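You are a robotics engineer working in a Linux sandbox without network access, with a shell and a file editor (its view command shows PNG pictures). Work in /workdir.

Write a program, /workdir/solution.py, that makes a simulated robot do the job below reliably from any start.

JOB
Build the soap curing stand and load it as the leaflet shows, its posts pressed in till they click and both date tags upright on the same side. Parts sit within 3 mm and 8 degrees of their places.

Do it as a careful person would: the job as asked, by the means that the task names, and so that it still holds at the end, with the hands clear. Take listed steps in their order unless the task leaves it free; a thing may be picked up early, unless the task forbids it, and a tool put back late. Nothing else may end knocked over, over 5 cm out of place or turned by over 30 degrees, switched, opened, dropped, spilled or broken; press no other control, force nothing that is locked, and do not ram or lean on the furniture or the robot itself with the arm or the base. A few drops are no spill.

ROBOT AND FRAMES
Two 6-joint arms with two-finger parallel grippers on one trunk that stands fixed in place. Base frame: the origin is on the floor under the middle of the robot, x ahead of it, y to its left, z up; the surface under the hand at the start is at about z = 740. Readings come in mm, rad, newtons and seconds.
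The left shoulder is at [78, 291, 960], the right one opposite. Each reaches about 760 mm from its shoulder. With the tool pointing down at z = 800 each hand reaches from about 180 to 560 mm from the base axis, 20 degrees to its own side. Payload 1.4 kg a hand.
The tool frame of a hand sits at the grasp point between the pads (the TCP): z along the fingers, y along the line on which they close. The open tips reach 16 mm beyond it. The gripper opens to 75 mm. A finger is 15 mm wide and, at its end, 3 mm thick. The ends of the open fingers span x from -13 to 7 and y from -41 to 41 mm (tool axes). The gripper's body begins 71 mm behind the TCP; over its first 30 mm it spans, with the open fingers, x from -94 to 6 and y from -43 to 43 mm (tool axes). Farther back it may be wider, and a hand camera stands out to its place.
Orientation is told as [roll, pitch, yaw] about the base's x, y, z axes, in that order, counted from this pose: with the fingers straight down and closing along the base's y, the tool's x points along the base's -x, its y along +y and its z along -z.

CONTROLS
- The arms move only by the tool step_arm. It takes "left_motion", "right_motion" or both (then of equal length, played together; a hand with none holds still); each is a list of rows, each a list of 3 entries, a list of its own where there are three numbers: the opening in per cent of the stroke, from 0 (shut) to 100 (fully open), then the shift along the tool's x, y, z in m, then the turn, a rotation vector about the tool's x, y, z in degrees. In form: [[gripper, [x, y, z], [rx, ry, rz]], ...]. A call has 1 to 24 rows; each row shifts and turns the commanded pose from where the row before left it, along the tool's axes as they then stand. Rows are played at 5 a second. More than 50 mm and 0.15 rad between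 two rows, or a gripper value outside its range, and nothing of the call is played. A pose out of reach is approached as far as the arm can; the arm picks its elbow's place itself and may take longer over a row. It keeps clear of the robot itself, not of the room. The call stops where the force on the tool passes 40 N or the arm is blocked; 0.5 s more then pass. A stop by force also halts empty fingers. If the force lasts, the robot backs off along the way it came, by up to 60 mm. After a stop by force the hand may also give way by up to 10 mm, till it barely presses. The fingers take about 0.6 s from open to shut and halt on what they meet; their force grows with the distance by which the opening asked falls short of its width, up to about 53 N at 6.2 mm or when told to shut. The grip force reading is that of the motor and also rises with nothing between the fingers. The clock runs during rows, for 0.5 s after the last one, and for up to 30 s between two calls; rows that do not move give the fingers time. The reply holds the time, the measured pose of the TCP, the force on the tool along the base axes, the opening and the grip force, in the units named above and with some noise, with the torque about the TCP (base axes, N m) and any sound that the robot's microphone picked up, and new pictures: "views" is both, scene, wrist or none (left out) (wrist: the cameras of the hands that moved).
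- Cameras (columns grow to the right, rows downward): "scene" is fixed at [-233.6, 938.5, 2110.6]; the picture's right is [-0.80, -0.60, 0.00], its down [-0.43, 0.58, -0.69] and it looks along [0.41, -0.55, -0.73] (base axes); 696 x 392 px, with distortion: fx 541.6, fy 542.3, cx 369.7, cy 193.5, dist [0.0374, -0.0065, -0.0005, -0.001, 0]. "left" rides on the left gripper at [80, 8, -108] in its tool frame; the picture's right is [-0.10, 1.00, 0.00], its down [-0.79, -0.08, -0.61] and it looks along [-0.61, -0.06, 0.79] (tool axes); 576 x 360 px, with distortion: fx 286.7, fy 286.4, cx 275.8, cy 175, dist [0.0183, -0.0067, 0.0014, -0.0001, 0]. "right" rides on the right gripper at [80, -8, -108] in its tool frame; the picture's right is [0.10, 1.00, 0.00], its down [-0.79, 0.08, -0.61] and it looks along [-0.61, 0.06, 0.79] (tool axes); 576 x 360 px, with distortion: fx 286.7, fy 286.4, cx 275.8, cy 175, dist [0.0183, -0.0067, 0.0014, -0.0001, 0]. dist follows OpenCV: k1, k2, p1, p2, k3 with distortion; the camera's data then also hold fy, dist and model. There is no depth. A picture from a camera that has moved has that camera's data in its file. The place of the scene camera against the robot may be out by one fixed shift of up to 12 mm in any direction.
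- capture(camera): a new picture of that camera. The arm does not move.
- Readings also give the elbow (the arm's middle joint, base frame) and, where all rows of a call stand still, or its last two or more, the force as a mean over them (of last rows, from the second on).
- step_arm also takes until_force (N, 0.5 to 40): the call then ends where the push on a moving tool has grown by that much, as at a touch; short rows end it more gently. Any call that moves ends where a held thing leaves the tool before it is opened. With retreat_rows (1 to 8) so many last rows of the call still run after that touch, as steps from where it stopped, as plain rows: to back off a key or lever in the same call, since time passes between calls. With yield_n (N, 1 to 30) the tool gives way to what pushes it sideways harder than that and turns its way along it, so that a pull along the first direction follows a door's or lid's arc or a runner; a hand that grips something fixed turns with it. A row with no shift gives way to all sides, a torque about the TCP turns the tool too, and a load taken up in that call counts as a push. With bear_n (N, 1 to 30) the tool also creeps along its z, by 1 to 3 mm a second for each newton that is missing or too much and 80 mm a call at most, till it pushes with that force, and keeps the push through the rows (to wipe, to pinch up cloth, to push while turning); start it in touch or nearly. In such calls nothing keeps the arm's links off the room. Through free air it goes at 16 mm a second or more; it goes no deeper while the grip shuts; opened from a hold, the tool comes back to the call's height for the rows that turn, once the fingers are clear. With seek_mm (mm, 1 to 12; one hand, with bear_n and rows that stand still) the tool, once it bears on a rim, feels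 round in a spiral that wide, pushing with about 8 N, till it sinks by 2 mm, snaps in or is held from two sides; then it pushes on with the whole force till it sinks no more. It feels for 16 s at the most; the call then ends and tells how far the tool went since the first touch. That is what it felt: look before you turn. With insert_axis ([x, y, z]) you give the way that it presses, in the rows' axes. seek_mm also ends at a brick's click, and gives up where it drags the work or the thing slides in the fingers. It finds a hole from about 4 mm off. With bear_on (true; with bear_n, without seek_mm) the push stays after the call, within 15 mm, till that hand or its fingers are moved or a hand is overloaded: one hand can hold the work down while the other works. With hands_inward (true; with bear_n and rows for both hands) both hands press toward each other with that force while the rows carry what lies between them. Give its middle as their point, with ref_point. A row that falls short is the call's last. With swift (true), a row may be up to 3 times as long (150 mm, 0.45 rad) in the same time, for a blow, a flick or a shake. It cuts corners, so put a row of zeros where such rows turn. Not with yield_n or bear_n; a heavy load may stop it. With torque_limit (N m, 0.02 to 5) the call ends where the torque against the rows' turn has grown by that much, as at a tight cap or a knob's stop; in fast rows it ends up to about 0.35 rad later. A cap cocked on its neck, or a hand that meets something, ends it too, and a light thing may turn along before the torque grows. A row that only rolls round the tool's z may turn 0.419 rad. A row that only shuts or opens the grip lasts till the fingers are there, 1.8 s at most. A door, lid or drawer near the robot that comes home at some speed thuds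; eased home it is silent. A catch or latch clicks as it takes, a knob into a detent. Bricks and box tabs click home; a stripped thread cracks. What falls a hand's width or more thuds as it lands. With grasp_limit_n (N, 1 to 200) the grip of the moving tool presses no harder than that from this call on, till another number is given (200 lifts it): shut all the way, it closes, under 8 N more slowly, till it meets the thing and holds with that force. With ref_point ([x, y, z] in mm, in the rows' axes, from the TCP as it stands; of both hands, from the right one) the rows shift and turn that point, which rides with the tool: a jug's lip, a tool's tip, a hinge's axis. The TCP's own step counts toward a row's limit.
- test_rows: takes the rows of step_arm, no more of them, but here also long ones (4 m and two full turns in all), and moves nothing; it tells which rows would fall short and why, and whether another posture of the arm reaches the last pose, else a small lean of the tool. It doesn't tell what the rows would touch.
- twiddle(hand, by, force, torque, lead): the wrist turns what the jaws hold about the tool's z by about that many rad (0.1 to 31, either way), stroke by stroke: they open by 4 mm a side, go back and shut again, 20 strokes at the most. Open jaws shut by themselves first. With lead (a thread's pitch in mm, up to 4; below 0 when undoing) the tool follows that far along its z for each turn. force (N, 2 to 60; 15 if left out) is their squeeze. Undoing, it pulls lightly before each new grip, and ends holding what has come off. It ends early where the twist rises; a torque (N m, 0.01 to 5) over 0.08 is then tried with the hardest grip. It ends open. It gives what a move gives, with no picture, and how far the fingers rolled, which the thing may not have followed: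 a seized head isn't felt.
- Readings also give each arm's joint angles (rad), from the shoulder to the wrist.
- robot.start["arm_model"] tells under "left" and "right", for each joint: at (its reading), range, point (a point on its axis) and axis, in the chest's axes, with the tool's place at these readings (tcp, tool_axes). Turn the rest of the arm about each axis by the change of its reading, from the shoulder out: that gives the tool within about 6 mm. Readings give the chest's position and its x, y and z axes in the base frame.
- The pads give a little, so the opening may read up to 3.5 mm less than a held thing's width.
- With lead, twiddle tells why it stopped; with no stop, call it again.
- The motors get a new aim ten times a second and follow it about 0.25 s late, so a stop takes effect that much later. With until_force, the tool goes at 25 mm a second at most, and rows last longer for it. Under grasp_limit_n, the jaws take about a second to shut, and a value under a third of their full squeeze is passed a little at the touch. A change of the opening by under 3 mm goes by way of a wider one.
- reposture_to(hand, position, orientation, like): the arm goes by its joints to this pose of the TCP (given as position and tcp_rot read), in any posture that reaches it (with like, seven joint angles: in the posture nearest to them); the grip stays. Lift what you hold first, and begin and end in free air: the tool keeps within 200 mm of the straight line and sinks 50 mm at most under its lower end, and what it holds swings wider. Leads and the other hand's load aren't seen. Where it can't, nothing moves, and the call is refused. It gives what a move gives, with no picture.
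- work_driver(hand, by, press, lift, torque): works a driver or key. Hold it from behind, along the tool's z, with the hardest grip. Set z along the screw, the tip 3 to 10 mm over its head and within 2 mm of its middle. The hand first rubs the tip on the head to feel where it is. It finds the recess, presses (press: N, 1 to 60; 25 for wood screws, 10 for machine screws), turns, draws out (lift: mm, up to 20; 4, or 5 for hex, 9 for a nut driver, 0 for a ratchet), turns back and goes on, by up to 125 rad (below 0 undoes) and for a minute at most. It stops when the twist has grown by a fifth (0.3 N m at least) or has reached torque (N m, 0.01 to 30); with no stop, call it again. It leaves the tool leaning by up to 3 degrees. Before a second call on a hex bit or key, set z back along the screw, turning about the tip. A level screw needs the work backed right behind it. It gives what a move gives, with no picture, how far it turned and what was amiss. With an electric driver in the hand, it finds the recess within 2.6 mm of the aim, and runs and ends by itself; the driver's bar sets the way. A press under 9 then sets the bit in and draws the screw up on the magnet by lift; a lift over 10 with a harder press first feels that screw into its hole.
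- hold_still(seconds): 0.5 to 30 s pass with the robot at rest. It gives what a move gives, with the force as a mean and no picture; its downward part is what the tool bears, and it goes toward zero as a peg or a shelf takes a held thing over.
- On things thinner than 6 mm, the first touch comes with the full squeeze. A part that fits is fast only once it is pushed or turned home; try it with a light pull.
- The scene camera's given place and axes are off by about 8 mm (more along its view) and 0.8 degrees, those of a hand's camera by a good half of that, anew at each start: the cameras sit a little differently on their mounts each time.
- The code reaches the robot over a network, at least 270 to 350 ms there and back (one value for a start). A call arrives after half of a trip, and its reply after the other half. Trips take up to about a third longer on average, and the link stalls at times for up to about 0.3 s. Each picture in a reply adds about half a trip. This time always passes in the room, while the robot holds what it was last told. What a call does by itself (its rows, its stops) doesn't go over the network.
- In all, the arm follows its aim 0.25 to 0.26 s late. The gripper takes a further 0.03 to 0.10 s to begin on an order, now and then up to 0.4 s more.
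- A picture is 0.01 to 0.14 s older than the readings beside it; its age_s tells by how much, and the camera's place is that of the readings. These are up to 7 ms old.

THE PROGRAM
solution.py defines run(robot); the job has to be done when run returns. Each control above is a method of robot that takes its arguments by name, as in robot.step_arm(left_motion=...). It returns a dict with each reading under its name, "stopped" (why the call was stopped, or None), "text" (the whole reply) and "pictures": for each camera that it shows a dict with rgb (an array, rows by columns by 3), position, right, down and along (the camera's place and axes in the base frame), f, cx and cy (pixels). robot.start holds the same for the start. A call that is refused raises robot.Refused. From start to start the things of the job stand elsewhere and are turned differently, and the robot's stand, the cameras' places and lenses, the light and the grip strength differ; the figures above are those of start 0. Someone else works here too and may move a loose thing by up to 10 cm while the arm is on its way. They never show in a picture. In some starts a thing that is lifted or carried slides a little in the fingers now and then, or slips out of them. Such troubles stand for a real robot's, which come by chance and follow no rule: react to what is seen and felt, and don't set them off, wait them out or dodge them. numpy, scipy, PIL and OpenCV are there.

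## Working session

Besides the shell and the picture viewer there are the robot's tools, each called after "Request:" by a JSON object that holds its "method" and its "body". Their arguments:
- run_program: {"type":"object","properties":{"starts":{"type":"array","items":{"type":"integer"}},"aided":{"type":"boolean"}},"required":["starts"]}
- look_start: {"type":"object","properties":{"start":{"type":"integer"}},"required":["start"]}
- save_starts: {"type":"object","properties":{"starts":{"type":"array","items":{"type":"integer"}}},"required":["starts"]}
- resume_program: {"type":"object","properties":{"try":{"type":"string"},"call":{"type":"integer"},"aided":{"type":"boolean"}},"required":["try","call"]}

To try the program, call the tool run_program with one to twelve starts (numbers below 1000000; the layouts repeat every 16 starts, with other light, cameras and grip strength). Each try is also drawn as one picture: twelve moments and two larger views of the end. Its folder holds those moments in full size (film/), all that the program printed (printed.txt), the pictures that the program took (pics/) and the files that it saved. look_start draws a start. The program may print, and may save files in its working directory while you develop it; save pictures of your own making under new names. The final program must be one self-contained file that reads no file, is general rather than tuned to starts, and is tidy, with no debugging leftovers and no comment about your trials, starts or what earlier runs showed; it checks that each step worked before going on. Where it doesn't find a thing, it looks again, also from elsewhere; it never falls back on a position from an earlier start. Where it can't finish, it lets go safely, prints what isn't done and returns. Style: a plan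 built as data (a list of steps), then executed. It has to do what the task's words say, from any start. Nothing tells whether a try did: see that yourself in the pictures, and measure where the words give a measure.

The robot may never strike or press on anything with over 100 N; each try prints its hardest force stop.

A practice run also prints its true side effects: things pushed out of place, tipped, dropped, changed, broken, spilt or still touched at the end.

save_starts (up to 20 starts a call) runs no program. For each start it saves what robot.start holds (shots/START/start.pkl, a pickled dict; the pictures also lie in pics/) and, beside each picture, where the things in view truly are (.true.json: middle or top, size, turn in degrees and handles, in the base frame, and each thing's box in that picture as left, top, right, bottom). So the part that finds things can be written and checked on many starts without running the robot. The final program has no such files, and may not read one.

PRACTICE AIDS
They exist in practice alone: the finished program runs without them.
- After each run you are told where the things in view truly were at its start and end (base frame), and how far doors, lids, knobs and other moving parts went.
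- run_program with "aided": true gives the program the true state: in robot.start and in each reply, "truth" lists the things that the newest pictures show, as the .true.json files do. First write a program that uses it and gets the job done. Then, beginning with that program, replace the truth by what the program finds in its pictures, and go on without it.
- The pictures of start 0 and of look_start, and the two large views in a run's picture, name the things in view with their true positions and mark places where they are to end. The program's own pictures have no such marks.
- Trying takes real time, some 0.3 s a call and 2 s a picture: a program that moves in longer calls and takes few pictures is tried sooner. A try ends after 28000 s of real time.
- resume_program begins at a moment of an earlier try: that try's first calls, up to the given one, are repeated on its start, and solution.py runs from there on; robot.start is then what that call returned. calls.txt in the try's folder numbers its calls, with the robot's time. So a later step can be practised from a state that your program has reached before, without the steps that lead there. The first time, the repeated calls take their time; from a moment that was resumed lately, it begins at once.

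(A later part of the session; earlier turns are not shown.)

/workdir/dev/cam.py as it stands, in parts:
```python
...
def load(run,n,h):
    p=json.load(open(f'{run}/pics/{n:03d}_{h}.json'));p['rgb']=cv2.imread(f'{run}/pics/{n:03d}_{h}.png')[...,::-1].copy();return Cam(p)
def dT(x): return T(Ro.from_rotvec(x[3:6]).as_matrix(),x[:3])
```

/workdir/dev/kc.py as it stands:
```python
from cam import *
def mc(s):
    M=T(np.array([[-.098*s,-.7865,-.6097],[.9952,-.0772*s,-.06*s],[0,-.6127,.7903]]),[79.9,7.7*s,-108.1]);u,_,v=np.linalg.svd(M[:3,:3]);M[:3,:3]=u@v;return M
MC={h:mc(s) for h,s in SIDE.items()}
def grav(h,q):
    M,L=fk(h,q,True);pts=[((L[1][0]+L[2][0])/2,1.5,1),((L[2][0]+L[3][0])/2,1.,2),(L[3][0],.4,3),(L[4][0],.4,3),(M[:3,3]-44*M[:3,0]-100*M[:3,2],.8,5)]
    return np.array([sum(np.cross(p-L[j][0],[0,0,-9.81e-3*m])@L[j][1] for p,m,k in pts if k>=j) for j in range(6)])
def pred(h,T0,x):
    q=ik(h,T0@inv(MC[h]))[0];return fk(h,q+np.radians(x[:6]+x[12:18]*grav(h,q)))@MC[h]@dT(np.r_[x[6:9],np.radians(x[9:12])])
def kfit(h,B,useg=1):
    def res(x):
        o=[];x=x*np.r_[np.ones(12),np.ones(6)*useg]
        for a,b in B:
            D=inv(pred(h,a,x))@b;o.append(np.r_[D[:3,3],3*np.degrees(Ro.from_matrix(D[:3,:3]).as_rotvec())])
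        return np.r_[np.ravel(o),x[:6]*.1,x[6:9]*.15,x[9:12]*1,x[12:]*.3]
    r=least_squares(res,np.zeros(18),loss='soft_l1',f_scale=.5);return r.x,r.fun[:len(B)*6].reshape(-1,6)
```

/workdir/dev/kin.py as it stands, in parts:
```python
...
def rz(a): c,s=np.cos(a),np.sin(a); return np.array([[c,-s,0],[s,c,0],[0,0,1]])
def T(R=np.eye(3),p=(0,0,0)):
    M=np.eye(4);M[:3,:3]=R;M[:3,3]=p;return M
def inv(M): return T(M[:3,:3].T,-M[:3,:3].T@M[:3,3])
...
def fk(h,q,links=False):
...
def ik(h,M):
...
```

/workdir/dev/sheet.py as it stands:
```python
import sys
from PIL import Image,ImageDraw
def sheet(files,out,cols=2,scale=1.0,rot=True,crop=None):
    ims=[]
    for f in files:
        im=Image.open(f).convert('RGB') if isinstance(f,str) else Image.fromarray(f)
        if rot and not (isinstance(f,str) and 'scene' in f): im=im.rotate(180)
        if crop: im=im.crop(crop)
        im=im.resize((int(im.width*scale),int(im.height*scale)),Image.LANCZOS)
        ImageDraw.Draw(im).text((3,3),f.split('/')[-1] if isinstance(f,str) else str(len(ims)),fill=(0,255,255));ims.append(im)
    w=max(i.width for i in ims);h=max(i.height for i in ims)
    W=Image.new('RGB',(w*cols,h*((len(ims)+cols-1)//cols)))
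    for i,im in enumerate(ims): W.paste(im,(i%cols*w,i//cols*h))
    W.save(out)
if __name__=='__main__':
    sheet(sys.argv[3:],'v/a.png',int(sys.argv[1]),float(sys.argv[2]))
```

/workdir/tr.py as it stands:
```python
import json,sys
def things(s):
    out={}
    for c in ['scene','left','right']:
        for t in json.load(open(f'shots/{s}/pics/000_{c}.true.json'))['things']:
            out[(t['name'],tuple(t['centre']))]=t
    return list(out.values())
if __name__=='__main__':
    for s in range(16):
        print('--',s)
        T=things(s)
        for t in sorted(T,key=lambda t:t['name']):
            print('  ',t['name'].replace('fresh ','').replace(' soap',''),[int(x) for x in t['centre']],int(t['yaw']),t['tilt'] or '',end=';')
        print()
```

```bash
cd /workdir; cat > dev/a1.py <<'E'
from kc import *
C=pickle.load(open('v/cal.pkl','rb'))
def fit(h,D,mode):
    Q=np.array([d['q'] for d in D]);G=np.array([grav(h,q) for q in Q]);Tt=[d['T'] for d in D]
    dq=np.vstack([np.zeros(6),np.sign(np.diff(Q,axis=0))])
    F=[np.ones_like(Q)]
    if 'g' in mode: F.append(G)
    if 's' in mode: F.append(np.tanh(G/.15))
    if 'b' in mode: F.append(dq)
    if 'q' in mode: F.append(Q-Q.mean(0))
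    if 'h' in mode: F+= [np.sin(Q),np.cos(Q)]
    F=np.array(F);n=len(F)
    def res(x):
        o=[];dd=(x[12:].reshape(n,1,6)*F).sum(0)
        for q,e,b in zip(Q,dd,Tt):
            P=dT(np.r_[x[6:9],np.radians(x[9:12])])@fk(h,q+np.radians(e))@MC[h]@dT(np.r_[x[:3],np.radians(x[3:6])]);E=inv(P)@b
            o.append(np.r_[E[:3,3],3*np.degrees(Ro.from_matrix(E[:3,:3]).as_rotvec())])
        return np.r_[np.ravel(o),x[:3]*.1,x[3:6]*.5,x[6:9]*1,x[9:12]*[30,30,2],x[12:]*.1]
    r=least_squares(res,np.zeros(12+6*n),loss='soft_l1',f_scale=.5);e=r.fun[:len(D)*6].reshape(-1,6)
    return r.x,e
if __name__=='__main__':
  for (s,h),D in C.items():
    for mode in ('','g','gs','gb','gq'):
        x,e=fit(h,D,mode);print(s,h,'%-3s'%mode,'rms',np.sqrt((e**2).mean(0))/[1,1,1,3,3,3],'mount',x[:6],'\n      ',*[a for a in x[12:].reshape(-1,6)])
E
time python dev/a1.py
```

```text
0 left     rms [0.45 0.68 0.49 0.15 0.18 0.12] mount [ 3.02 -0.08 -5.97  0.08  0.12 -0.3 ] 
       [-0.43  0.4  -0.04  0.76 -0.33  1.76]
0 left g   rms [0.41 0.59 0.53 0.11 0.15 0.09] mount [ 3.04 -0.95 -5.12 -0.05  0.13 -0.29] 
       [-0.55 -0.2  -0.58  0.87 -0.33  1.81] [0.   0.04 0.11 0.38 1.31 0.  ]
0 left gs  rms [0.4  0.59 0.51 0.1  0.16 0.09] mount [ 3.02 -0.9  -5.16 -0.05  0.13 -0.29] 
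       [-0.54 -0.09 -0.31  0.82 -0.34  1.82] [-0.    0.04  0.11  0.29  0.01 -0.  ] [ 0.   -0.09 -0.31  0.09  0.29  0.  ]
0 left gb  rms [0.38 0.56 0.49 0.1  0.15 0.08] mount [ 3.03 -0.86 -5.27 -0.04  0.13 -0.29] 
       [-0.54 -0.25 -0.35  0.88 -0.34  1.83] [-0.    0.05  0.06  0.32  1.3  -0.  ] [-0.02 -0.03  0.01 -0.03  0.   -0.04]
0 left gq  rms [0.38 0.6  0.49 0.1  0.14 0.1 ] mount [ 3.   -1.06 -4.94 -0.04  0.13 -0.29] 
       [-0.6  -0.11 -0.69  0.9  -0.38  1.83] [0.   0.02 0.14 0.33 4.29 0.  ] [ 0.16  0.19 -0.02 -0.06  1.45  0.  ]
0 right     rms [0.81 1.16 0.87 0.23 0.17 0.19] mount [-4.32 -0.63 -2.94 -0.92 -0.53  0.09] 
       [-0.65  0.66  0.14 -0.82 -0.17  1.85]
0 right g   rms [0.71 1.1  0.83 0.24 0.16 0.16] mount [-4.26 -1.28 -2.28 -0.87 -0.53  0.09] 
       [-0.74  0.49 -1.38 -0.72 -0.16  1.9 ] [-0.    0.02  0.25  0.38 -0.02  0.  ]
0 right gs  rms [0.72 1.11 0.76 0.21 0.16 0.15] mount [-4.17 -1.06 -2.43 -0.87 -0.47  0.12] 
       [-0.72  0.28 -0.89 -0.85 -0.12  1.87] [ 0.    0.02  0.33 -0.39 -2.16  0.  ] [-0.    0.28 -0.89  0.33  0.5   0.  ]
0 right gb  rms [0.74 1.07 0.89 0.25 0.17 0.16] mount [-4.26 -1.03 -2.59 -0.85 -0.53  0.09] 
       [-0.54  0.38 -1.23 -0.74 -0.11  1.9 ] [-0.    0.03  0.22  0.28 -0.34  0.  ] [-0.03 -0.1  -0.04 -0.06 -0.04 -0.02]
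0 right gq  rms [0.66 1.08 0.86 0.24 0.17 0.17] mount [-4.28 -0.79 -3.11 -0.82 -0.49  0.11] 
       [-0.54 -2.67  0.32 -1.01 -0.25  1.92] [0.   0.38 0.02 0.45 5.12 0.  ] [ 0.14 -3.05 -0.41 -0.35  2.78 -0.  ]
7 left     rms [0.57 1.32 0.56 0.27 0.18 0.14] mount [-2.8   2.75  1.71 -0.21  0.31  0.65] 
       [ 4.34  0.38 -0.51 -5.42  0.85 -0.67]
7 left g   rms [0.57 1.34 0.59 0.28 0.16 0.14] mount [-2.8   2.18  2.21 -0.28  0.3   0.63] 
       [ 4.07  0.04 -1.03 -5.3   0.87 -0.62] [0.   0.03 0.09 0.2  0.66 0.  ]
7 left gs  rms [0.6  1.34 0.55 0.27 0.15 0.13] mount [-2.74  2.08  2.28 -0.28  0.32  0.65] 
       [ 4.16 -0.   -0.6  -5.16  0.89 -0.62] [-0.    0.04  0.11  0.32 -2.9  -0.  ] [ 0.   -0.   -0.6  -0.18  0.7   0.  ]
7 left gb  rms [0.53 1.32 0.54 0.27 0.14 0.13] mount [-2.76  2.3   2.05 -0.27  0.31  0.63] 
       [ 3.95  0.14 -0.93 -5.3   0.84 -0.63] [ 0.    0.03  0.07  0.15  0.73 -0.  ] [-0.04  0.    0.02 -0.02 -0.01 -0.03]
7 left gq  rms [0.56 1.34 0.53 0.26 0.15 0.13] mount [-2.85  2.06  2.15 -0.23  0.29  0.62] 
       [ 4.17 -0.22 -1.24 -5.13  0.81 -0.63] [ 0.    0.05  0.13 -0.24  3.22 -0.  ] [ 0.11 -0.16 -0.07 -0.43  1.31 -0.11]
7 right     rms [0.46 0.71 0.77 0.18 0.2  0.18] mount [-0.5   2.96  5.3   0.18 -0.25 -0.27] 
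       [ 0.49  0.4  -0.62 -0.43  2.17 -2.56]
7 right g   rms [0.45 0.65 0.84 0.19 0.19 0.15] mount [-0.5   2.9   5.43  0.23 -0.24 -0.27] 
       [ 0.71  0.32 -2.29 -0.48  2.17 -2.59] [ 0.    0.01  0.3   0.26 -0.8   0.  ]
7 right gs  rms [0.46 0.65 0.76 0.18 0.2  0.15] mount [-0.44  3.06  5.27  0.23 -0.2  -0.24] 
       [ 0.65  0.17 -1.18 -0.59  2.2  -2.61] [-0.    0.01  0.34 -0.71 -2.29 -0.  ] [-0.    0.17 -1.18  0.28  0.35  0.  ]
7 right gb  rms [0.46 0.63 0.86 0.2  0.17 0.14] mount [-0.48  2.78  5.41  0.23 -0.23 -0.27] 
       [ 0.85  0.3  -1.99 -0.58  2.18 -2.58] [ 0.    0.01  0.26  0.3  -0.9   0.  ] [ 0.01 -0.01  0.02  0.01  0.   -0.11]
7 right gq  rms [0.44 0.65 0.84 0.22 0.19 0.13] mount [-0.48  2.67  5.47  0.25 -0.22 -0.25] 
       [ 0.89  1.93 -2.04 -1.05  2.27 -2.53] [ 0.   -0.23  0.4   0.55  4.76  0.  ] [ 0.26  1.71 -0.35  0.    2.99 -0.02]
11 left     rms [0.47 0.78 0.59 0.14 0.17 0.11] mount [ 0.41  1.42 -3.15  0.18 -0.03 -0.07] 
       [-0.19  0.1   0.21 -0.23 -0.73 -0.01]
11 left g   rms [0.52 0.69 0.48 0.12 0.16 0.1 ] mount [ 0.35  0.56 -2.43  0.07 -0.08 -0.1 ] 
       [-0.22 -0.23 -2.08  0.01 -0.69 -0.02] [0.   0.04 0.38 0.24 0.4  0.  ]
11 left gs  rms [0.49 0.7  0.45 0.1  0.16 0.1 ] mount [ 0.32  0.68 -2.42  0.04 -0.07 -0.09] 
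       [-0.2  -0.09 -1.06 -0.   -0.69 -0.03] [ 0.    0.03  0.39  0.08 -1.65  0.  ] [ 0.   -0.09 -1.06  0.11  0.54  0.  ]
11 left gb  rms [0.54 0.67 0.48 0.12 0.15 0.09] mount [ 0.36  0.51 -2.46  0.08 -0.08 -0.1 ] 
       [-0.21 -0.26 -2.11  0.03 -0.68 -0.01] [-0.    0.04  0.39  0.19  0.34 -0.  ] [-0.   -0.01  0.02 -0.01 -0.01 -0.04]
11 left gq  rms [0.5  0.68 0.51 0.12 0.15 0.09] mount [ 0.36  0.62 -2.56  0.1  -0.09 -0.12] 
       [-0.25 -0.99 -1.43 -0.11 -0.77  0.  ] [-0.    0.12  0.29  0.37  1.54 -0.  ] [ 0.12 -0.68 -0.05  0.03  0.65 -0.04]
11 right     rms [0.58 0.65 0.58 0.2  0.21 0.14] mount [ 1.56  2.24  3.7  -0.54  0.25  0.11] 
       [-1.03  0.27  0.21  1.14  0.07  2.04]
11 right g   rms [0.59 0.66 0.6  0.2  0.2  0.13] mount [ 1.55  1.96  4.03 -0.54  0.23  0.09] 
       [-1.04  0.16  0.14  1.16  0.06  2.05] [ 0.    0.01  0.    0.42 -0.02  0.  ]
11 right gs  rms [0.53 0.65 0.54 0.17 0.19 0.13] mount [ 1.64  2.01  3.96 -0.55  0.26  0.11] 
       [-1.06  0.09  0.02  1.    0.06  2.04] [ 0.    0.01  0.03 -0.65 -2.85 -0.  ] [-0.    0.09  0.02  0.47  0.63  0.  ]
11 right gb  rms [0.59 0.64 0.61 0.21 0.17 0.12] mount [ 1.56  1.97  3.86 -0.52  0.23  0.09] 
       [-1.06  0.16  0.21  1.12  0.06  2.05] [-0.    0.01 -0.01  0.41 -0.4   0.  ] [ 0.   -0.01 -0.01 -0.01 -0.08 -0.09]
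11 right gq  rms [0.56 0.65 0.58 0.19 0.18 0.13] mount [ 1.54  2.24  3.7  -0.52  0.21  0.08] 
       [-1.18 -1.82  0.99  0.95  0.04  2.06] [-0.    0.23 -0.09  0.51  5.87 -0.  ] [ 0.17 -1.92 -0.28 -0.19  3.01 -0.02]
14 left     rms [0.61 0.91 0.57 0.18 0.2  0.15] mount [ 2.76 -4.25  4.04  0.33  0.17 -0.07] 
       [-1.28  0.17  0.51  1.4   1.21 -1.29]
14 left g   rms [0.65 0.8  0.52 0.15 0.19 0.13] mount [ 2.76 -4.96  4.86  0.27  0.12 -0.11] 
       [-1.2  -0.02 -3.24  1.65  1.28 -1.3 ] [ 0.    0.03  0.63  0.12 -0.05  0.  ]
14 left gs  rms [0.62 0.8  0.5  0.13 0.18 0.14] mount [ 2.75 -4.83  4.92  0.23  0.12 -0.11] 
       [-1.17  0.02 -1.63  1.63  1.28 -1.3 ] [-0.    0.03  0.63 -0.06 -2.66 -0.  ] [-0.    0.02 -1.63  0.14  0.67  0.  ]
14 left gb  rms [0.68 0.78 0.5  0.14 0.16 0.11] mount [ 2.71 -5.19  4.86  0.28  0.1  -0.12] 
       [-1.22 -0.14 -3.41  1.68  1.29 -1.29] [ 0.    0.04  0.66  0.09 -0.27  0.  ] [ 0.02 -0.03  0.02 -0.01 -0.04 -0.09]
14 left gq  rms [0.6  0.77 0.52 0.15 0.17 0.12] mount [ 2.74 -4.79  4.47  0.32  0.09 -0.14] 
       [-1.31 -1.29 -2.01  1.43  1.18 -1.25] [ 0.    0.18  0.45  0.28  1.34 -0.  ] [ 0.16 -1.23 -0.14 -0.01  0.84 -0.08]
14 right     rms [0.64 0.64 0.54 0.22 0.22 0.17] mount [ 1.82 -0.92 -7.47 -0.35 -0.19 -0.41] 
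       [-1.05  0.24  0.36  0.74 -0.82 -1.13]
14 right g   rms [0.64 0.62 0.48 0.22 0.2  0.13] mount [ 1.81 -1.34 -6.9  -0.34 -0.23 -0.44] 
       [-1.07 -0.11 -0.73  0.79 -0.83 -1.08] [0.   0.03 0.19 0.48 0.07 0.  ]
14 right gs  rms [0.66 0.62 0.49 0.21 0.19 0.12] mount [ 1.81 -1.11 -7.14 -0.34 -0.21 -0.42] 
       [-1.07 -0.03 -0.3   0.63 -0.83 -1.1 ] [-0.    0.03  0.18  0.01 -1.71  0.  ] [-0.   -0.03 -0.3   0.24  0.4   0.  ]
14 right gb  rms [0.64 0.6  0.49 0.23 0.17 0.12] mount [ 1.78 -1.46 -6.9  -0.31 -0.24 -0.44] 
       [-1.09 -0.24 -0.52  0.76 -0.83 -1.06] [ 0.    0.04  0.16  0.57 -0.38  0.  ] [ 0.03 -0.04 -0.02 -0.02 -0.08 -0.07]
14 right gq  rms [0.62 0.59 0.48 0.21 0.18 0.11] mount [ 1.77 -1.26 -6.91 -0.34 -0.24 -0.45] 
       [-1.17 -3.81 -0.15  0.77 -0.85 -1.07] [0.   0.48 0.13 0.32 3.2  0.  ] [ 0.17 -3.62 -0.27 -0.5   1.6   0.03]
real	1m18.594s
user	1m18.392s
sys	0m0.060s
```

```bash
cd /workdir; cat > dev/a2.py <<'E'
from a1 import *
for key in [(7,'left'),(0,'right')]:
    s,h=key;D=C[key];x,e=fit(h,D,'');print(key,x)
    for d,r in zip(D,e):
        A=fk(h,d['q']);B=d['T']@inv(MC[h]@dT(np.r_[x[:3],np.radians(x[3:6])]))
        print(d['q'],A[:3,3].round(),B[:3,3]-A[:3,3],np.degrees(Ro.from_matrix(B[:3,:3]@A[:3,:3].T).as_rotvec()),r/[1,1,1,3,3,3],d['tag'])
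E
time python dev/a2.py
```

```text
(7, 'left') [-2.8   2.75  1.71 -0.21  0.31  0.65 -0.27 -0.61  0.19  0.1  -0.18  4.31  4.34  0.38 -0.51 -5.42  0.85 -0.67]
[0.76 0.43 1.35 1.22 1.69 0.75] [329.  28. 962.] [ -7.12 -14.89   2.4 ] [-3.13 -4.7  -0.57] [-0.59 -0.18 -0.95  0.06 -0.12 -0.1 ] 
[0.92 0.49 1.4  0.81 1.78 0.59] [352. -63. 937.] [ -9.03 -15.31   8.12] [-3.48 -4.25 -0.21] [ 0.64 -0.38  0.37  0.06  0.03  0.03] 
[0.81 0.27 1.98 0.2  1.85 0.03] [392.  15. 901.] [-10.01 -12.27  14.18] [-2.97 -4.58 -0.15] [-0.01  0.11 -0.34  0.03 -0.22  0.06] 
[1.   0.68 1.27 0.65 1.98 0.67] [ 378. -124.  908.] [-12.2  -15.93   9.81] [-3.6  -3.98 -0.42] [ 0.42 -1.23  0.07 -0.03 -0.3   0.27] 
[ 0.94  0.94  0.8   1.03  1.56 -0.47] [ 389. -121.  894.] [ -9.77 -15.91   4.75] [-3.46 -4.2  -0.36] [-0.34 -1.05  0.32  0.29 -0.13  0.02] 
[ 0.95  0.45  1.33  0.95  1.57 -0.04] [319. -59. 965.] [ -9.5  -16.93   6.  ] [-3.66 -4.3  -0.16] [-0.39 -0.94  0.49  0.1   0.13  0.04] 
[ 0.84  0.78  0.8   1.28  1.37 -0.09] [355. -73. 965.] [ -3.97 -18.34  11.19] [-4.28 -5.84 -0.11] [ 0.15  6.03 -0.01 -1.28  0.44  0.44] 
[ 0.55  0.15  1.76  0.67  1.31 -0.58] [398.  70. 973.] [-4.09 -8.53 13.11] [-1.99 -5.59  0.08] [ 0.47  0.74 -0.2   0.02  0.15 -0.08] 
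[ 0.55  0.15  1.76  0.67  1.3  -0.59] [398.  69. 973.] [-4.66 -8.52 12.08] [-1.92 -5.5  -0.01] [-0.03  0.   -0.15  0.09  0.03 -0.1 ] rep
[ 0.55  0.15  1.76  0.67  1.31 -0.58] [398.  70. 973.] [-4.88 -9.31 13.52] [-2.04 -5.64 -0.05] [-0.13  1.2   0.11 -0.07  0.05 -0.  ] rep
[0.75 0.42 1.53 0.98 1.44 0.06] [326.  21. 922.] [ -4.17 -13.15   2.62] [-3.   -5.06 -0.29] [ 1.01  0.27  0.14 -0.08  0.17 -0.06] 
[ 0.91  0.69  0.99  1.44  1.68 -0.56] [343.   4. 958.] [ -8.54 -16.81  -1.16] [-3.73 -4.18 -0.43] [-0.12 -0.33  0.62 -0.04  0.08 -0.22] 
[ 0.82  0.55  1.29  0.92  1.39 -0.66] [378. -47. 940.] [ -8.11 -15.59   7.63] [-3.14 -4.76 -0.41] [-0.52  0.69  0.58  0.16 -0.16  0.04] 
[ 1.1   0.14  1.86  0.43  1.73 -0.11] [282. -65. 963.] [-14.51 -16.35  13.59] [-3.94 -3.61 -0.07] [-0.27 -0.02 -0.22  0.23 -0.18  0.17] 
[ 0.26 -0.32  2.21  0.81  0.92 -0.78] [288. 162. 972.] [-1.61 -3.47  7.82] [-0.76 -6.35  0.01] [ 0.34 -1.83  1.34 -0.34  0.15  0.06] 
[ 0.49  0.53  1.5   0.89  1.5  -1.22] [460. 120. 892.] [-2.1  -7.11  8.33] [-1.92 -5.79 -0.13] [-0.54 -0.15 -1.88 -0.13  0.45 -0.08] 
[ 1.05  0.44  1.53  1.13  1.7  -0.57] [275.  18. 921.] [-11.47 -19.13  -0.35] [-4.11 -3.58 -0.61] [-0.26  0.17  0.25  0.05 -0.08 -0.08] 
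[ 1.05  0.44  1.53  1.14  1.7  -0.57] [275.  19. 922.] [-10.11 -18.77  -0.11] [-4.19 -3.61 -0.54] [ 0.89 -0.37 -0.14 -0.02  0.01 -0.12] rep
[ 1.05  0.45  1.53  1.14  1.7  -0.56] [274.  19. 919.] [-11.11 -19.05  -0.72] [-4.17 -3.63 -0.56] [-0.14 -0.1   0.29  0.01  0.01 -0.1 ] rep
[ 0.88  0.59  1.31  1.1   1.35 -0.17] [297. -31. 914.] [ -7.4  -16.19   0.84] [-3.57 -4.81 -0.73] [ 0.05  0.68 -0.46  0.02  0.02  0.34] 
[ 0.74  0.3   1.94  0.18  1.28 -0.5 ] [378. -27. 899.] [ -7.97 -11.34  13.87] [-2.75 -4.98 -0.06] [ 0.25  0.03 -0.05  0.21 -0.21 -0.07] 
[0.93 0.35 1.88 0.18 1.74 0.08] [357. -62. 900.] [-10.21 -13.34  14.18] [-3.5  -4.2  -0.05] [ 1.36 -0.3   0.29  0.12 -0.15  0.06] 
[0.85 0.59 1.22 1.25 1.57 1.07] [307. -38. 938.] [ -8.43 -16.52   0.96] [-3.46 -4.67 -0.67] [-0.82 -0.88 -0.45 -0.12 -0.09  0.04] 
[0.58 0.11 1.98 0.66 1.47 0.01] [338.  97. 917.] [ -4.25 -11.25   8.09] [-2.29 -5.54 -0.29] [-1.25  0.03  0.08 -0.2  -0.06 -0.07] 
[0.84 0.06 2.15 0.3  1.72 0.32] [320.  29. 905.] [ -8.41 -13.31  13.6 ] [-3.32 -4.67 -0.19] [ 0.78  0.34  0.03 -0.1  -0.17 -0.01] 
[ 0.64  0.48  1.33  1.26  1.27 -0.93] [358.  57. 949.] [ -4.04 -12.65   1.62] [-2.57 -5.39 -0.54] [-0.39  0.91  0.19  0.03  0.07  0.03] 
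[ 0.64  0.49  1.32  1.27  1.27 -0.94] [358.  58. 948.] [ -2.79 -11.79   1.42] [-2.55 -5.39 -0.48] [ 0.61  0.36 -0.64  0.05  0.12 -0.02] rep
[ 0.64  0.49  1.32  1.28  1.27 -0.93] [358.  57. 950.] [ -3.46 -12.75   2.1 ] [-2.65 -5.52 -0.55] [ 0.04  1.27 -0.11 -0.03  0.14  0.15] rep
[ 0.64  0.13  1.69  1.12  1.41 -0.56] [313. 108. 974.] [ -3.88 -11.42   3.9 ] [-2.65 -5.27 -0.33] [-0.2  -0.54 -0.49 -0.16  0.08 -0.15] 
(0, 'right') [-4.32 -0.63 -2.94 -0.92 -0.53  0.09  0.36 -3.62 -0.02 -0.05 -0.46  0.59 -0.65  0.66  0.14 -0.82 -0.17  1.85]
[0.27 0.04 1.84 1.09 1.62 0.27] [ 329. -222.  960.] [-1.23  1.35 -0.59] [ 0.86 -0.49 -1.9 ] [ 0.58  0.22  0.05 -0.08  0.24  0.35] 
[ 0.26  0.9   0.7   1.41  1.39 -0.88] [ 523. -183.  929.] [-2.54 -0.47 -0.03] [ 0.22 -0.19 -1.91] [ 0.4   1.53 -0.58 -0.01 -0.14 -0.07] 
[-0.43 -0.22  2.19  0.83  1.02 -1.13] [ 329. -367.  948.] [-1.62 -1.35  0.95] [ 1.41 -0.24 -1.48] [-0.3  -0.23  1.   -0.56 -0.06  0.05] 
[ 0.61  0.23  1.82  1.09  1.61 -0.06] [ 296. -146.  918.] [-3.52  1.07 -1.83] [ 0.2  -0.43 -1.89] [ 0.83  0.05  0.1  -0.04  0.03  0.01] 
[ 0.46  0.02  1.9   1.25  1.63 -0.23] [ 272. -217.  959.] [-2.74  1.   -1.89] [ 0.26 -0.59 -1.97] [ 0.52 -0.24  0.62 -0.15  0.    0.09] 
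[ 0.57  0.75  1.08  1.13  1.43 -1.05] [469. -56. 903.] [-2.68 -2.45 -2.62] [-0.11 -0.05 -2.  ] [-0.14 -0.44 -0.65  0.38 -0.12  0.06] 
[ 0.58  0.94  0.77  1.47  1.74 -0.83] [ 465. -105.  909.] [-2.61 -1.3  -3.42] [ 0.14 -0.8  -2.09] [-0.26 -0.6   0.61  0.08 -0.21  0.11] 
[ 0.01 -0.26  2.17  0.79  1.53 -0.55] [ 333. -313.  955.] [-2.46 -0.3   0.42] [ 1.23 -0.47 -1.65] [ 0.21  0.01 -0.3  -0.25  0.06  0.23] 
[ 0.01 -0.26  2.17  0.79  1.53 -0.55] [ 333. -314.  956.] [-2.03  0.38  0.79] [ 1.18 -0.54 -1.58] [ 0.44  0.63  0.13 -0.3   0.08  0.13] rep
[ 0.01 -0.26  2.17  0.79  1.52 -0.56] [ 333. -313.  957.] [-1.9  -0.13  1.  ] [ 1.28 -0.59 -1.62] [ 0.    0.39 -0.05 -0.39  0.04  0.2 ] rep
[ 0.74  0.07  1.95  0.89  1.66 -0.62] [ 312. -124.  931.] [-3.38 -1.49 -1.04] [ 0.42  0.16 -1.7 ] [-1.45 -0.34 -1.08  0.1   0.34  0.14] 
[-0.2   0.66  1.28  1.28  1.03 -1.86] [ 487. -336.  897.] [-0.87 -2.5  -0.08] [ 0.3  -0.17 -1.85] [-1.31  0.81 -0.37 -0.03 -0.41 -0.53] 
[ 0.7  -0.08  2.14  0.79  1.58 -0.63] [ 290. -140.  921.] [-4.49 -0.74 -0.96] [ 0.35 -0.01 -1.6 ] [ 0.33  0.15 -0.63  0.12  0.15 -0.14] 
[ 0.47  0.52  1.31  1.34  1.28 -1.14] [ 394. -119.  943.] [-2.06 -1.57 -0.94] [-0.3  -0.38 -1.84] [-0.22  0.74 -1.05  0.2  -0.28 -0.33] 
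[0.72 0.3  1.55 1.15 1.66 1.53] [328. -25. 962.] [-0.87  0.92 -2.04] [ 0.59 -0.19 -1.89] [0.22 0.13 0.4  0.21 0.01 0.09] 
[-0.27  0.55  1.23  1.25  0.87 -1.29] [ 488. -342.  966.] [-2.28 -1.96  1.28] [ 0.91  0.33 -1.6 ] [ 0.15  1.09  0.09 -0.39 -0.17 -0.07] 
[0.64 0.12 1.89 0.93 1.53 0.18] [ 294. -105.  931.] [-3.83  0.82 -1.93] [ 0.21 -0.01 -1.6 ] [ 0.42 -0.68 -0.16  0.15  0.12 -0.21] 
[0.64 0.12 1.89 0.94 1.53 0.19] [ 293. -107.  929.] [-3.49  1.23 -1.34] [ 0.27 -0.06 -1.69] [ 0.73 -0.09 -0.18  0.08  0.08 -0.13] rep
[0.64 0.12 1.88 0.94 1.53 0.18] [ 294. -107.  930.] [-2.72 -0.23 -1.31] [ 0.24 -0.07 -1.95] [-0.42 -0.08 -0.33  0.06 -0.13  0.02] rep
[0.32 0.13 1.87 1.08 1.38 0.56] [ 308. -161.  939.] [-0.89  0.41 -0.23] [ 0.28 -0.28 -1.95] [ 0.26  0.14 -0.19 -0.22  0.13  0.16] 
[0.76 0.38 1.59 1.17 1.75 0.36] [306. -84. 925.] [-3.05  1.28 -3.34] [ 0.36 -0.57 -2.03] [ 0.87 -0.47  0.62  0.01 -0.08  0.14] 
[ 0.48  0.72  1.03  1.27  1.54 -0.25] [ 447. -107.  929.] [-3.17  1.05 -1.33] [ 0.06 -0.14 -1.91] [ 1.3   1.26 -0.19  0.23 -0.08 -0.03] 
[0.54 0.73 0.89 1.38 1.89 0.99] [458. -81. 962.] [-0.76  0.86 -2.13] [ 0.95 -0.63 -1.9 ] [0.22 0.45 0.18 0.25 0.04 0.28] 
[ 0.63  0.49  1.49  1.07  1.44 -0.47] [362. -75. 905.] [-2.91 -1.65 -2.04] [-0.24 -0.1  -1.98] [-0.46 -0.1  -0.75  0.28 -0.21 -0.02] 
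[-0.27  0.12  1.93  1.07  0.87 -1.23] [ 356. -302.  936.] [-1.67 -2.47  1.36] [ 0.59  0.22 -1.49] [-0.94  1.07 -0.24 -0.3  -0.04 -0.3 ] 
[1.03 0.66 1.01 1.32 1.74 1.92] [296. 120. 964.] [-2.1   1.29 -5.91] [ 0.43 -0.46 -1.68] [-1.39 -2.73  1.79 -0.13  0.23 -0.03] 
[1.03 0.67 1.01 1.32 1.74 1.92] [297. 120. 961.] [-1.47  0.34 -7.02] [ 0.26 -0.22 -1.83] [-0.97 -2.67  3.27 -0.11 -0.09 -0.13] rep
[1.03 0.66 1.02 1.32 1.74 1.93] [296. 121. 962.] [-3.44  1.69 -6.26] [ 0.39 -0.28 -1.52] [-2.11 -3.4   1.07  0.    0.22 -0.24] rep
[0.81 0.35 1.61 0.7  2.07 0.97] [405.  -9. 948.] [-2.24  0.31 -3.63] [ 1.14 -0.22 -1.22] [-1.13 -1.75  0.5   0.21  0.15 -0.16] 
real	0m2.720s
user	0m2.797s
sys	0m0.051s
```

```bash
cd /workdir; cat > dev/a3.py <<'E'
from kc import *
C=pickle.load(open('v/cal.pkl','rb'))
def fit(h,D,mode=''):
    Q=np.array([ik(h,d['T0']@inv(MC[h]))[0] for d in D]);G=np.array([grav(h,q) for q in Q]);Tt=[d['T'] for d in D]
    W=[np.linalg.cholesky(np.linalg.inv(np.linalg.inv(d['e'][3])*.5**2+np.diag([.3**2]*3+[np.radians(.12)**2]*3))).T for d in D]
    def model(x,q,g): return T(rz(np.radians(x[9])),x[6:9])@fk(h,q+np.radians(x[10:16]+x[16:22]*g*('g' in mode)))
    def res(x):
        o=[]
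        for q,g,b,w in zip(Q,G,Tt,W):
            P=model(x,q,g)@MC[h]@dT(np.r_[x[:3],np.radians(x[3:6])]);E=inv(b)@P
            o.append(w@np.r_[E[:3,3],Ro.from_matrix(E[:3,:3]).as_rotvec()])
        return np.r_[np.ravel(o),x[:3]/5,x[3:6]/.5,x[6:9]/30,x[9]/.3,x[10:16]/4,x[16:]/.3]
    r=least_squares(res,np.zeros(22),loss='soft_l1',f_scale=2);e=r.fun[:len(D)*6].reshape(-1,6)
    cov=np.linalg.inv(r.jac.T@r.jac)
    return r.x,e,np.sqrt(np.diag(cov)),lambda q:model(r.x,q,grav(h,q))
if __name__=='__main__':
  for (s,h),D in C.items():
    st,log=pickle.load(open(f'runs/005_start{s}/log.pkl','rb'));q0=np.delete(st[h+'_joint angles'],2)
    print(s,h,'fk-read',fk(h,q0)[:3,3]-st[h+'_position'],'chest',st['chest position'],np.array(st['chest axes']).ravel()[[1,2,5]]*57.3,'start',st[h+'_position'])
    for mode in ('','g'):
        x,e,sd,m=fit(h,D,mode);print('   %-2s'%mode,'rms',np.sqrt((e**2).mean()).round(2),'mount',x[:6],'base',x[6:10],'off',x[10:16],'g',x[17:21],'err0',m(q0)[:3,3]-fk(h,q0)[:3,3])
  print(sd)
E
time python dev/a3.py
```

```text
0 left fk-read [ 0.11 -0.2   0.1 ] chest [0.1, 0.1, 960.0] [-0.01  0.    0.  ] start [288.0, 168.1, 1002.0]
      rms 1.25 mount [ 3.12 -0.28 -6.08  0.09 -0.   -0.13] base [ 2.27  2.57  0.99 -0.  ] off [-0.08  0.44  0.07  0.66 -0.32  2.01] g [0. 0. 0. 0.] err0 [-0.39  1.69 -0.54]
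   g  rms 1.09 mount [ 3.16 -0.87 -5.46 -0.01 -0.   -0.13] base [ 2.98  2.35 -0.08 -0.  ] off [-0.04 -0.14 -0.91  0.9  -0.31  2.06] g [0.04 0.16 0.32 0.82] err0 [-0.37  1.62  0.55]
0 right fk-read [ 0.12 -0.09  0.39] chest [0.1, 0.1, 960.0] [-0.01  0.    0.  ] start [314.4, -112.4, 969.8]
      rms 2.17 mount [-4.31 -0.79 -3.28 -0.98 -0.48 -0.19] base [-3.36 -2.88  0.78 -0.  ] off [ 0.02  0.29  0.15 -0.82 -0.16  2.15] g [0. 0. 0. 0.] err0 [-1.26  0.75 -1.72]
   g  rms 2.09 mount [-4.21 -1.06 -3.05 -0.9  -0.48 -0.19] base [-3.39 -3.25 -0.03 -0.  ] off [ 0.05  0.16 -0.71 -0.67 -0.14  2.19] g [ 0.01  0.11  0.46 -0.56] err0 [-0.85  0.84 -1.2 ]
7 left fk-read [-0.3   0.17 -0.38] chest [-0.1, 0.0, 959.9] [-0.01  0.    0.  ] start [297.4, 151.8, 969.9]
      rms 2.03 mount [-3.51  2.26  1.3  -0.28  0.41  0.45] base [-26.33  -0.09   2.51   0.01] off [-0.08  0.4  -0.26 -5.73  0.99 -1.13] g [0. 0. 0. 0.] err0 [-2.34 -8.1  -1.65]
   g  rms 2.02 mount [-3.5   1.65  1.94 -0.31  0.39  0.43] base [-25.77  -0.21   2.22   0.01] off [-0.03 -0.09 -0.89 -5.63  1.03 -1.09] g [0.03 0.12 0.2  0.34] err0 [-2.23 -8.2  -0.52]
7 right fk-read [ 0.11 -0.32 -0.44] chest [-0.1, 0.0, 959.9] [-0.01  0.    0.  ] start [264.8, -452.7, 1014.3]
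      rms 1.69 mount [-0.3   3.52  4.37  0.08 -0.29 -0.27] base [-4.79  4.15 -4.03  0.  ] off [ 0.39  0.14 -0.63 -0.36  2.32 -2.61] g [0. 0. 0. 0.] err0 [-3.8  -4.21 -1.26]
   g  rms 1.57 mount [-0.26  3.86  3.93  0.18 -0.27 -0.26] base [-4.58  4.29 -5.31  0.  ] off [ 0.38 -0.17 -0.66 -0.26  2.3  -2.63] g [ 0.03 -0.01  0.26 -0.9 ] err0 [-3.79 -3.95 -1.53]
11 left fk-read [0.32 0.06 0.53] chest [-0.2, -0.1, 960.2] [-0.01  0.    0.  ] start [279.5, 280.1, 969.3]
      rms 1.38 mount [-0.03  1.71 -3.21  0.16 -0.02 -0.02] base [-0.65  2.24  0.4   0.  ] off [-0.22  0.08  0.35 -0.36 -0.73  0.02] g [0. 0. 0. 0.] err0 [-0.77  0.96 -1.38]
   g  rms 1.22 mount [ 0.03  1.1  -2.75  0.05 -0.08 -0.06] base [-0.73  1.92 -0.83  0.  ] off [-0.25 -0.3  -1.77  0.01 -0.66  0.01] g [0.04 0.33 0.26 0.27] err0 [-0.58  0.93 -0.14]
11 right fk-read [0.12 0.15 0.33] chest [-0.2, -0.1, 960.2] [-0.01  0.    0.  ] start [301.1, -389.5, 967.5]
      rms 1.57 mount [ 2.    2.37  3.42 -0.6   0.17  0.11] base [ 4.91 -0.24 -1.24  0.  ] off [-0.18  0.28  0.02  1.28  0.    2.01] g [0. 0. 0. 0.] err0 [-0.51  2.16 -1.45]
   g  rms 1.5 mount [ 2.01  2.38  3.42 -0.58  0.16  0.1 ] base [ 5.46 -0.02 -2.9   0.  ] off [-0.16 -0.15 -0.4   1.53  0.    2.03] g [ 0.03  0.05  0.36 -0.17] err0 [-0.22  2.6  -1.29]
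14 left fk-read [-0.02  0.3  -0.04] chest [-0.0, -0.1, 959.9] [-0.01  0.    0.  ] start [345.6, 274.7, 998.7]
      rms 1.58 mount [ 2.59 -3.75  3.81  0.31  0.14  0.06] base [ 7.7  -1.14 -0.35 -0.01] off [ 0.16  0.1   0.59  1.39  1.24 -1.2 ] g [0. 0. 0. 0.] err0 [ 0.    3.23 -1.73]
   g  rms 1.38 mount [ 2.71 -4.38  4.35  0.22  0.06 -0.  ] base [ 7.28 -1.42 -1.54 -0.  ] off [ 0.12 -0.23 -2.25  1.76  1.33 -1.21] g [0.04 0.45 0.25 0.05] err0 [-0.03  3.37 -0.52]
14 right fk-read [ 0.32 -0.07 -0.07] chest [-0.0, -0.1, 959.9] [-0.01  0.    0.  ] start [290.4, -412.0, 968.1]
      rms 1.53 mount [ 2.41 -1.16 -7.21 -0.42 -0.32 -0.34] base [ 4.33 -0.35  1.46  0.  ] off [-0.3   0.28  0.52  0.46 -0.86 -1.28] g [0. 0. 0. 0.] err0 [ 0.78  1.39 -1.47]
   g  rms 1.39 mount [ 2.42 -1.27 -7.1  -0.4  -0.34 -0.35] base [ 5.   -0.27 -0.58  0.  ] off [-0.25 -0.23 -0.12  0.79 -0.87 -1.22] g [ 0.04  0.07  0.55 -0.05] err0 [ 1.42  1.78 -1.09]
[1.19 0.39 0.4  0.04 0.32 0.41 1.6  0.44 1.06 0.3  0.3  0.13 0.65 0.17 0.04 0.53 0.3  0.01 0.12 0.17 0.21 0.3 ]
real	0m20.940s
user	0m20.846s
sys	0m0.173s
```

```bash
cd /workdir; python - <<'E'
from tr import things
for s in range(16):
    T=things(s);o=[]
    for t in sorted(T,key=lambda t:t['name']):
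        n=t['name'].replace('fresh ','').replace(' soap','')
        if 'tag' in n or 'post' in n: continue
        n={'curing stand base':'BASE','upper deck':'DECK','charcoal':'K','clay':'G','honey':'Y','rose':'R'}.get(n,n)
        c=t['centre'];o.append(f"{n}({c[0]:.0f},{c[1]:.0f},{c[2]:.0f} {t['yaw']:.0f}"+(f" t{t['tilt']:.0f})" if t['tilt'] else ')'))
    print(s,' '.join(o))
E
```

```text
0 BASE(536,-72,761 -90) K(398,-339,771 89) K(725,-335,765 139) K(692,231,765 63) G(553,154,771 106) G(368,386,768 -18 t6) G(387,-520,765 -85) Y(517,-306,771 156) Y(521,-475,771 178) Y(418,-279,771 -98) R(430,229,771 135) R(544,402,765 72) R(504,246,771 168) DECK(396,-72,775 -90)
1 BASE(586,-22,761 -90) K(562,-520,765 25) K(737,-332,765 165) K(351,231,765 1) G(568,389,771 -37) G(537,275,771 -14) G(621,-434,771 0) Y(544,-393,771 152) Y(433,-431,771 -76) Y(613,-253,771 -161) R(614,304,771 -98) R(465,470,765 -64) R(455,217,771 -23) DECK(446,-22,775 -90)
2 BASE(536,-222,761 -90) K(481,-523,771 3) K(683,-514,765 -9) K(497,140,771 -147) G(641,50,751 160 t90) G(320,-74,771 -176) G(628,-638,751 -116 t90) Y(324,-671,769 16 t7) Y(477,-691,765 -67) Y(483,-449,771 61) R(623,177,751 -70 t90) R(435,14,771 149) R(556,278,765 120) DECK(396,-222,775 -90)
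3 BASE(552,-77,761 89) K(377,-385,771 -3) K(568,-501,771 104) K(411,379,769 40 t7) G(552,233,771 72) G(436,225,771 -90) G(296,-281,765 -178) Y(397,-475,771 80) Y(463,-403,771 28) Y(616,-321,769 -69 t7) R(432,161,771 22) R(463,292,771 -33) R(575,434,765 -141) DECK(420,-119,775 -92)
4 BASE(586,-122,761 -90) K(408,-569,765 -90) K(486,-357,771 -90) K(718,162,765 14) G(534,156,771 -60) G(465,393,765 15) G(469,-411,771 -123) Y(555,-510,771 176) Y(635,-477,771 -42) Y(634,-404,771 -98) R(588,332,769 3 t6) R(616,135,771 29) R(540,348,765 -31) DECK(446,-122,775 -90)
5 BASE(536,-122,761 -90) K(418,-448,771 70) K(436,-357,771 -90) K(415,174,771 -73) G(535,167,771 97) G(474,300,771 85) G(463,-532,771 -64) Y(300,-526,765 174) Y(563,-441,771 97) Y(553,-524,771 62) R(493,233,771 72) R(434,394,765 86) R(630,329,751 5 t90) DECK(396,-122,775 -90)
6 BASE(486,-172,761 -90) K(594,-469,765 80) K(332,-446,771 175) K(420,245,771 -76) G(445,171,771 121) G(247,66,765 180) G(378,-379,771 -80) Y(566,-546,769 127 t7) Y(500,-628,769 -148 t6) Y(403,-457,771 -97) R(585,99,751 107 t90) R(641,149,765 165) R(358,52,771 81) DECK(346,-172,775 -90)
7 BASE(486,-122,761 -90) K(519,-590,765 53) K(386,-357,771 -90) K(500,220,771 -72) G(419,292,771 170) G(345,399,765 -153) G(488,-340,771 -67) Y(564,-410,769 67 t7) Y(473,-469,771 -59) Y(318,-544,771 94) R(497,289,771 70) R(624,253,765 -62) R(565,146,765 3) DECK(346,-122,775 -90)
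8 BASE(586,-122,761 -90) K(603,-382,771 102) K(484,-586,751 -76 t90) K(611,114,771 81) G(613,188,771 -47) G(496,415,765 110) G(486,-481,771 -90) Y(496,-429,771 -66) Y(623,-532,771 9) Y(376,-563,770 126 t11) R(703,198,765 -179) R(485,242,771 106) R(581,264,771 -118) DECK(446,-122,775 -90)
9 BASE(586,-72,761 -90) K(503,-311,771 -87) K(400,-538,751 -80 t90) K(668,338,769 -58 t7) G(530,352,771 7) G(592,152,771 86) G(687,-484,751 9 t90) Y(527,-370,771 -120) Y(497,-511,770 28 t9) Y(662,-370,769 107 t8) R(434,450,765 -72) R(603,241,771 -17) R(482,200,771 132) DECK(436,-94,775 95)
10 BASE(586,-22,761 -90) K(513,-320,771 2) K(552,-418,771 -85) K(613,373,771 94) G(548,345,771 -1) G(475,343,771 139) G(443,-287,771 174) Y(734,-312,765 68) Y(456,-517,765 43) Y(661,-427,765 -7) R(472,437,768 14 t6) R(625,214,771 -46) R(486,213,771 -90) DECK(446,-22,775 -90)
11 BASE(486,-22,761 -90) K(278,-474,769 146 t7) K(533,-264,771 112) K(421,424,765 -92) G(485,207,771 133) G(371,333,771 104) G(354,-443,771 28) Y(617,-463,765 30) Y(372,-332,771 170) Y(457,-361,771 -40) R(514,348,771 -43) R(526,427,769 127 t8) R(314,486,765 134) DECK(346,-22,775 -90)
12 BASE(586,-172,761 -90) K(477,-449,771 88) K(595,-507,771 -126) K(498,308,765 154) G(612,54,771 -82) G(422,333,765 -26) G(665,-439,765 174) Y(383,-622,765 -105) Y(624,-639,751 100 t90) Y(591,-407,771 -90) R(457,123,771 -40) R(544,85,771 -12) R(568,332,765 -151) DECK(446,-172,775 -90)
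13 BASE(486,-72,761 -90) K(434,-355,771 -104) K(284,-517,769 -49 t9) K(545,389,751 -100 t90) G(453,167,771 -119) G(603,297,765 -123) G(407,-458,771 60) Y(495,-451,771 173) Y(565,-484,769 -79 t7) Y(671,-340,765 174) R(395,430,765 173) R(552,197,770 124 t10) R(461,365,770 20 t9) DECK(346,-72,775 -90)
14 BASE(486,-22,761 -90) K(461,-470,769 -163 t7) K(612,-451,765 -14) K(390,413,771 22 t10) G(555,347,770 129 t10) G(386,275,771 -90) G(405,-343,771 -81) Y(367,-491,751 -107 t90) Y(665,-306,765 70) Y(503,-361,771 155) R(452,430,769 162 t7) R(530,255,771 177) R(427,343,771 -85) DECK(346,-22,775 -90)
15 BASE(536,-222,761 -90) K(702,-618,765 -173) K(438,-507,771 44) K(559,41,771 3) G(425,62,771 94) G(591,204,771 179) G(336,-671,765 -86) Y(517,-501,771 -28) Y(481,-593,771 -150) Y(398,-594,771 -136) R(640,67,765 68) R(466,242,751 -78 t90) R(436,13,771 -90) DECK(397,-243,775 82)
```

```bash
cd /workdir; ls runs/004_start7/pics/*.png | wc -l; python dev/sheet.py 2 1 runs/004_start7/pics/003_right.png runs/004_start7/pics/006_right.png runs/004_start7/pics/011_right.png runs/004_start7/pics/019_right.png $(ls runs/004_start7/pics/*left.png | sed -n '2p;5p')
```

```text
33
```

View /workdir/v/a.png

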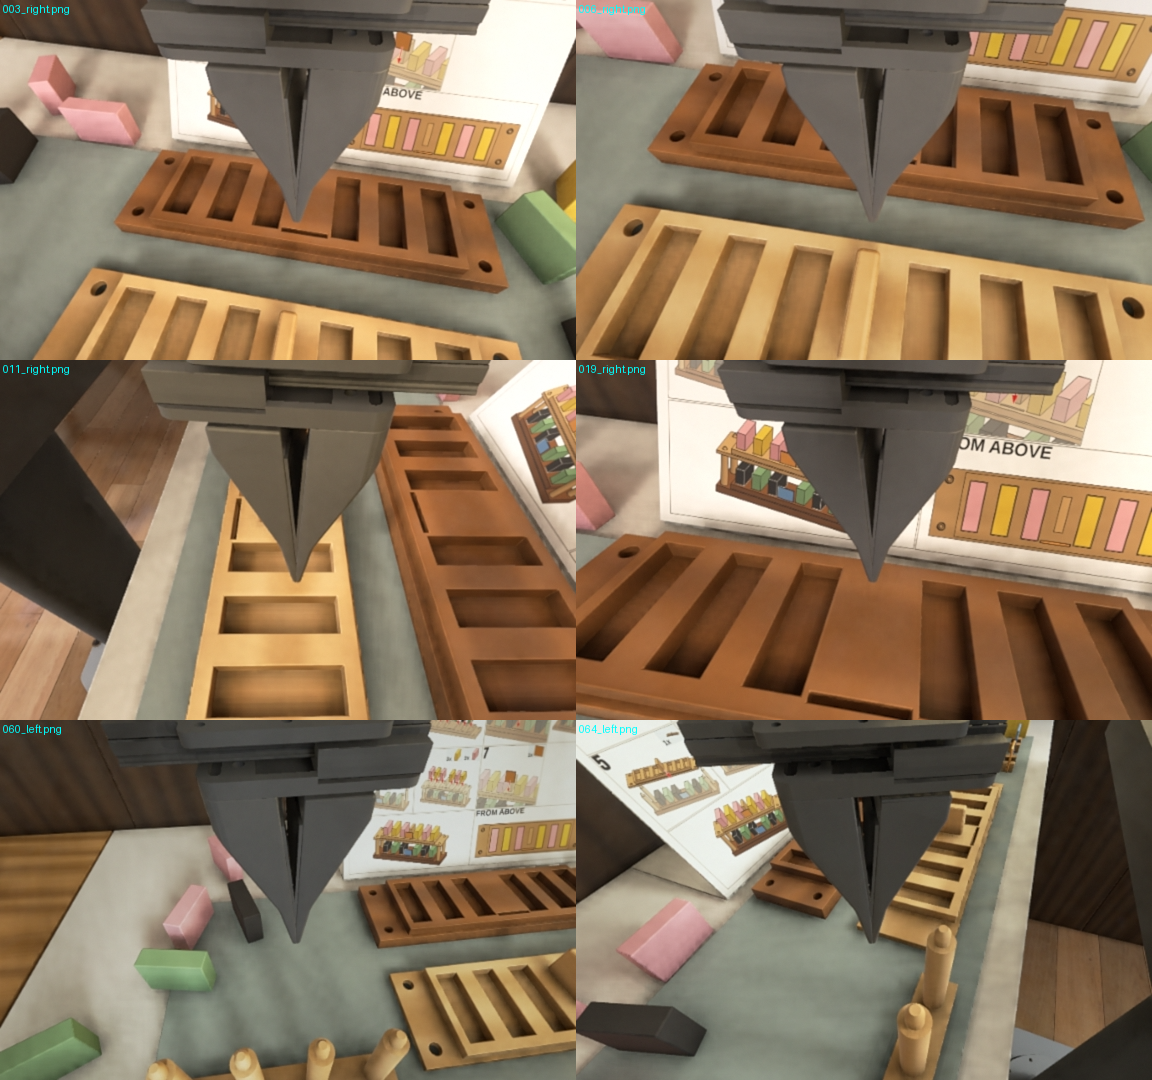

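```bash
cd /workdir; F=$(ls runs/005_start0/pics/*left.png | tail -5); python dev/sheet.py 2 1 $F $(ls runs/003_start0/pics/*right.png | tail -2 | head -1); echo $F
```

```text
runs/005_start0/pics/093_left.png runs/005_start0/pics/098_left.png runs/005_start0/pics/101_left.png runs/005_start0/pics/104_left.png runs/005_start0/pics/106_left.png
```

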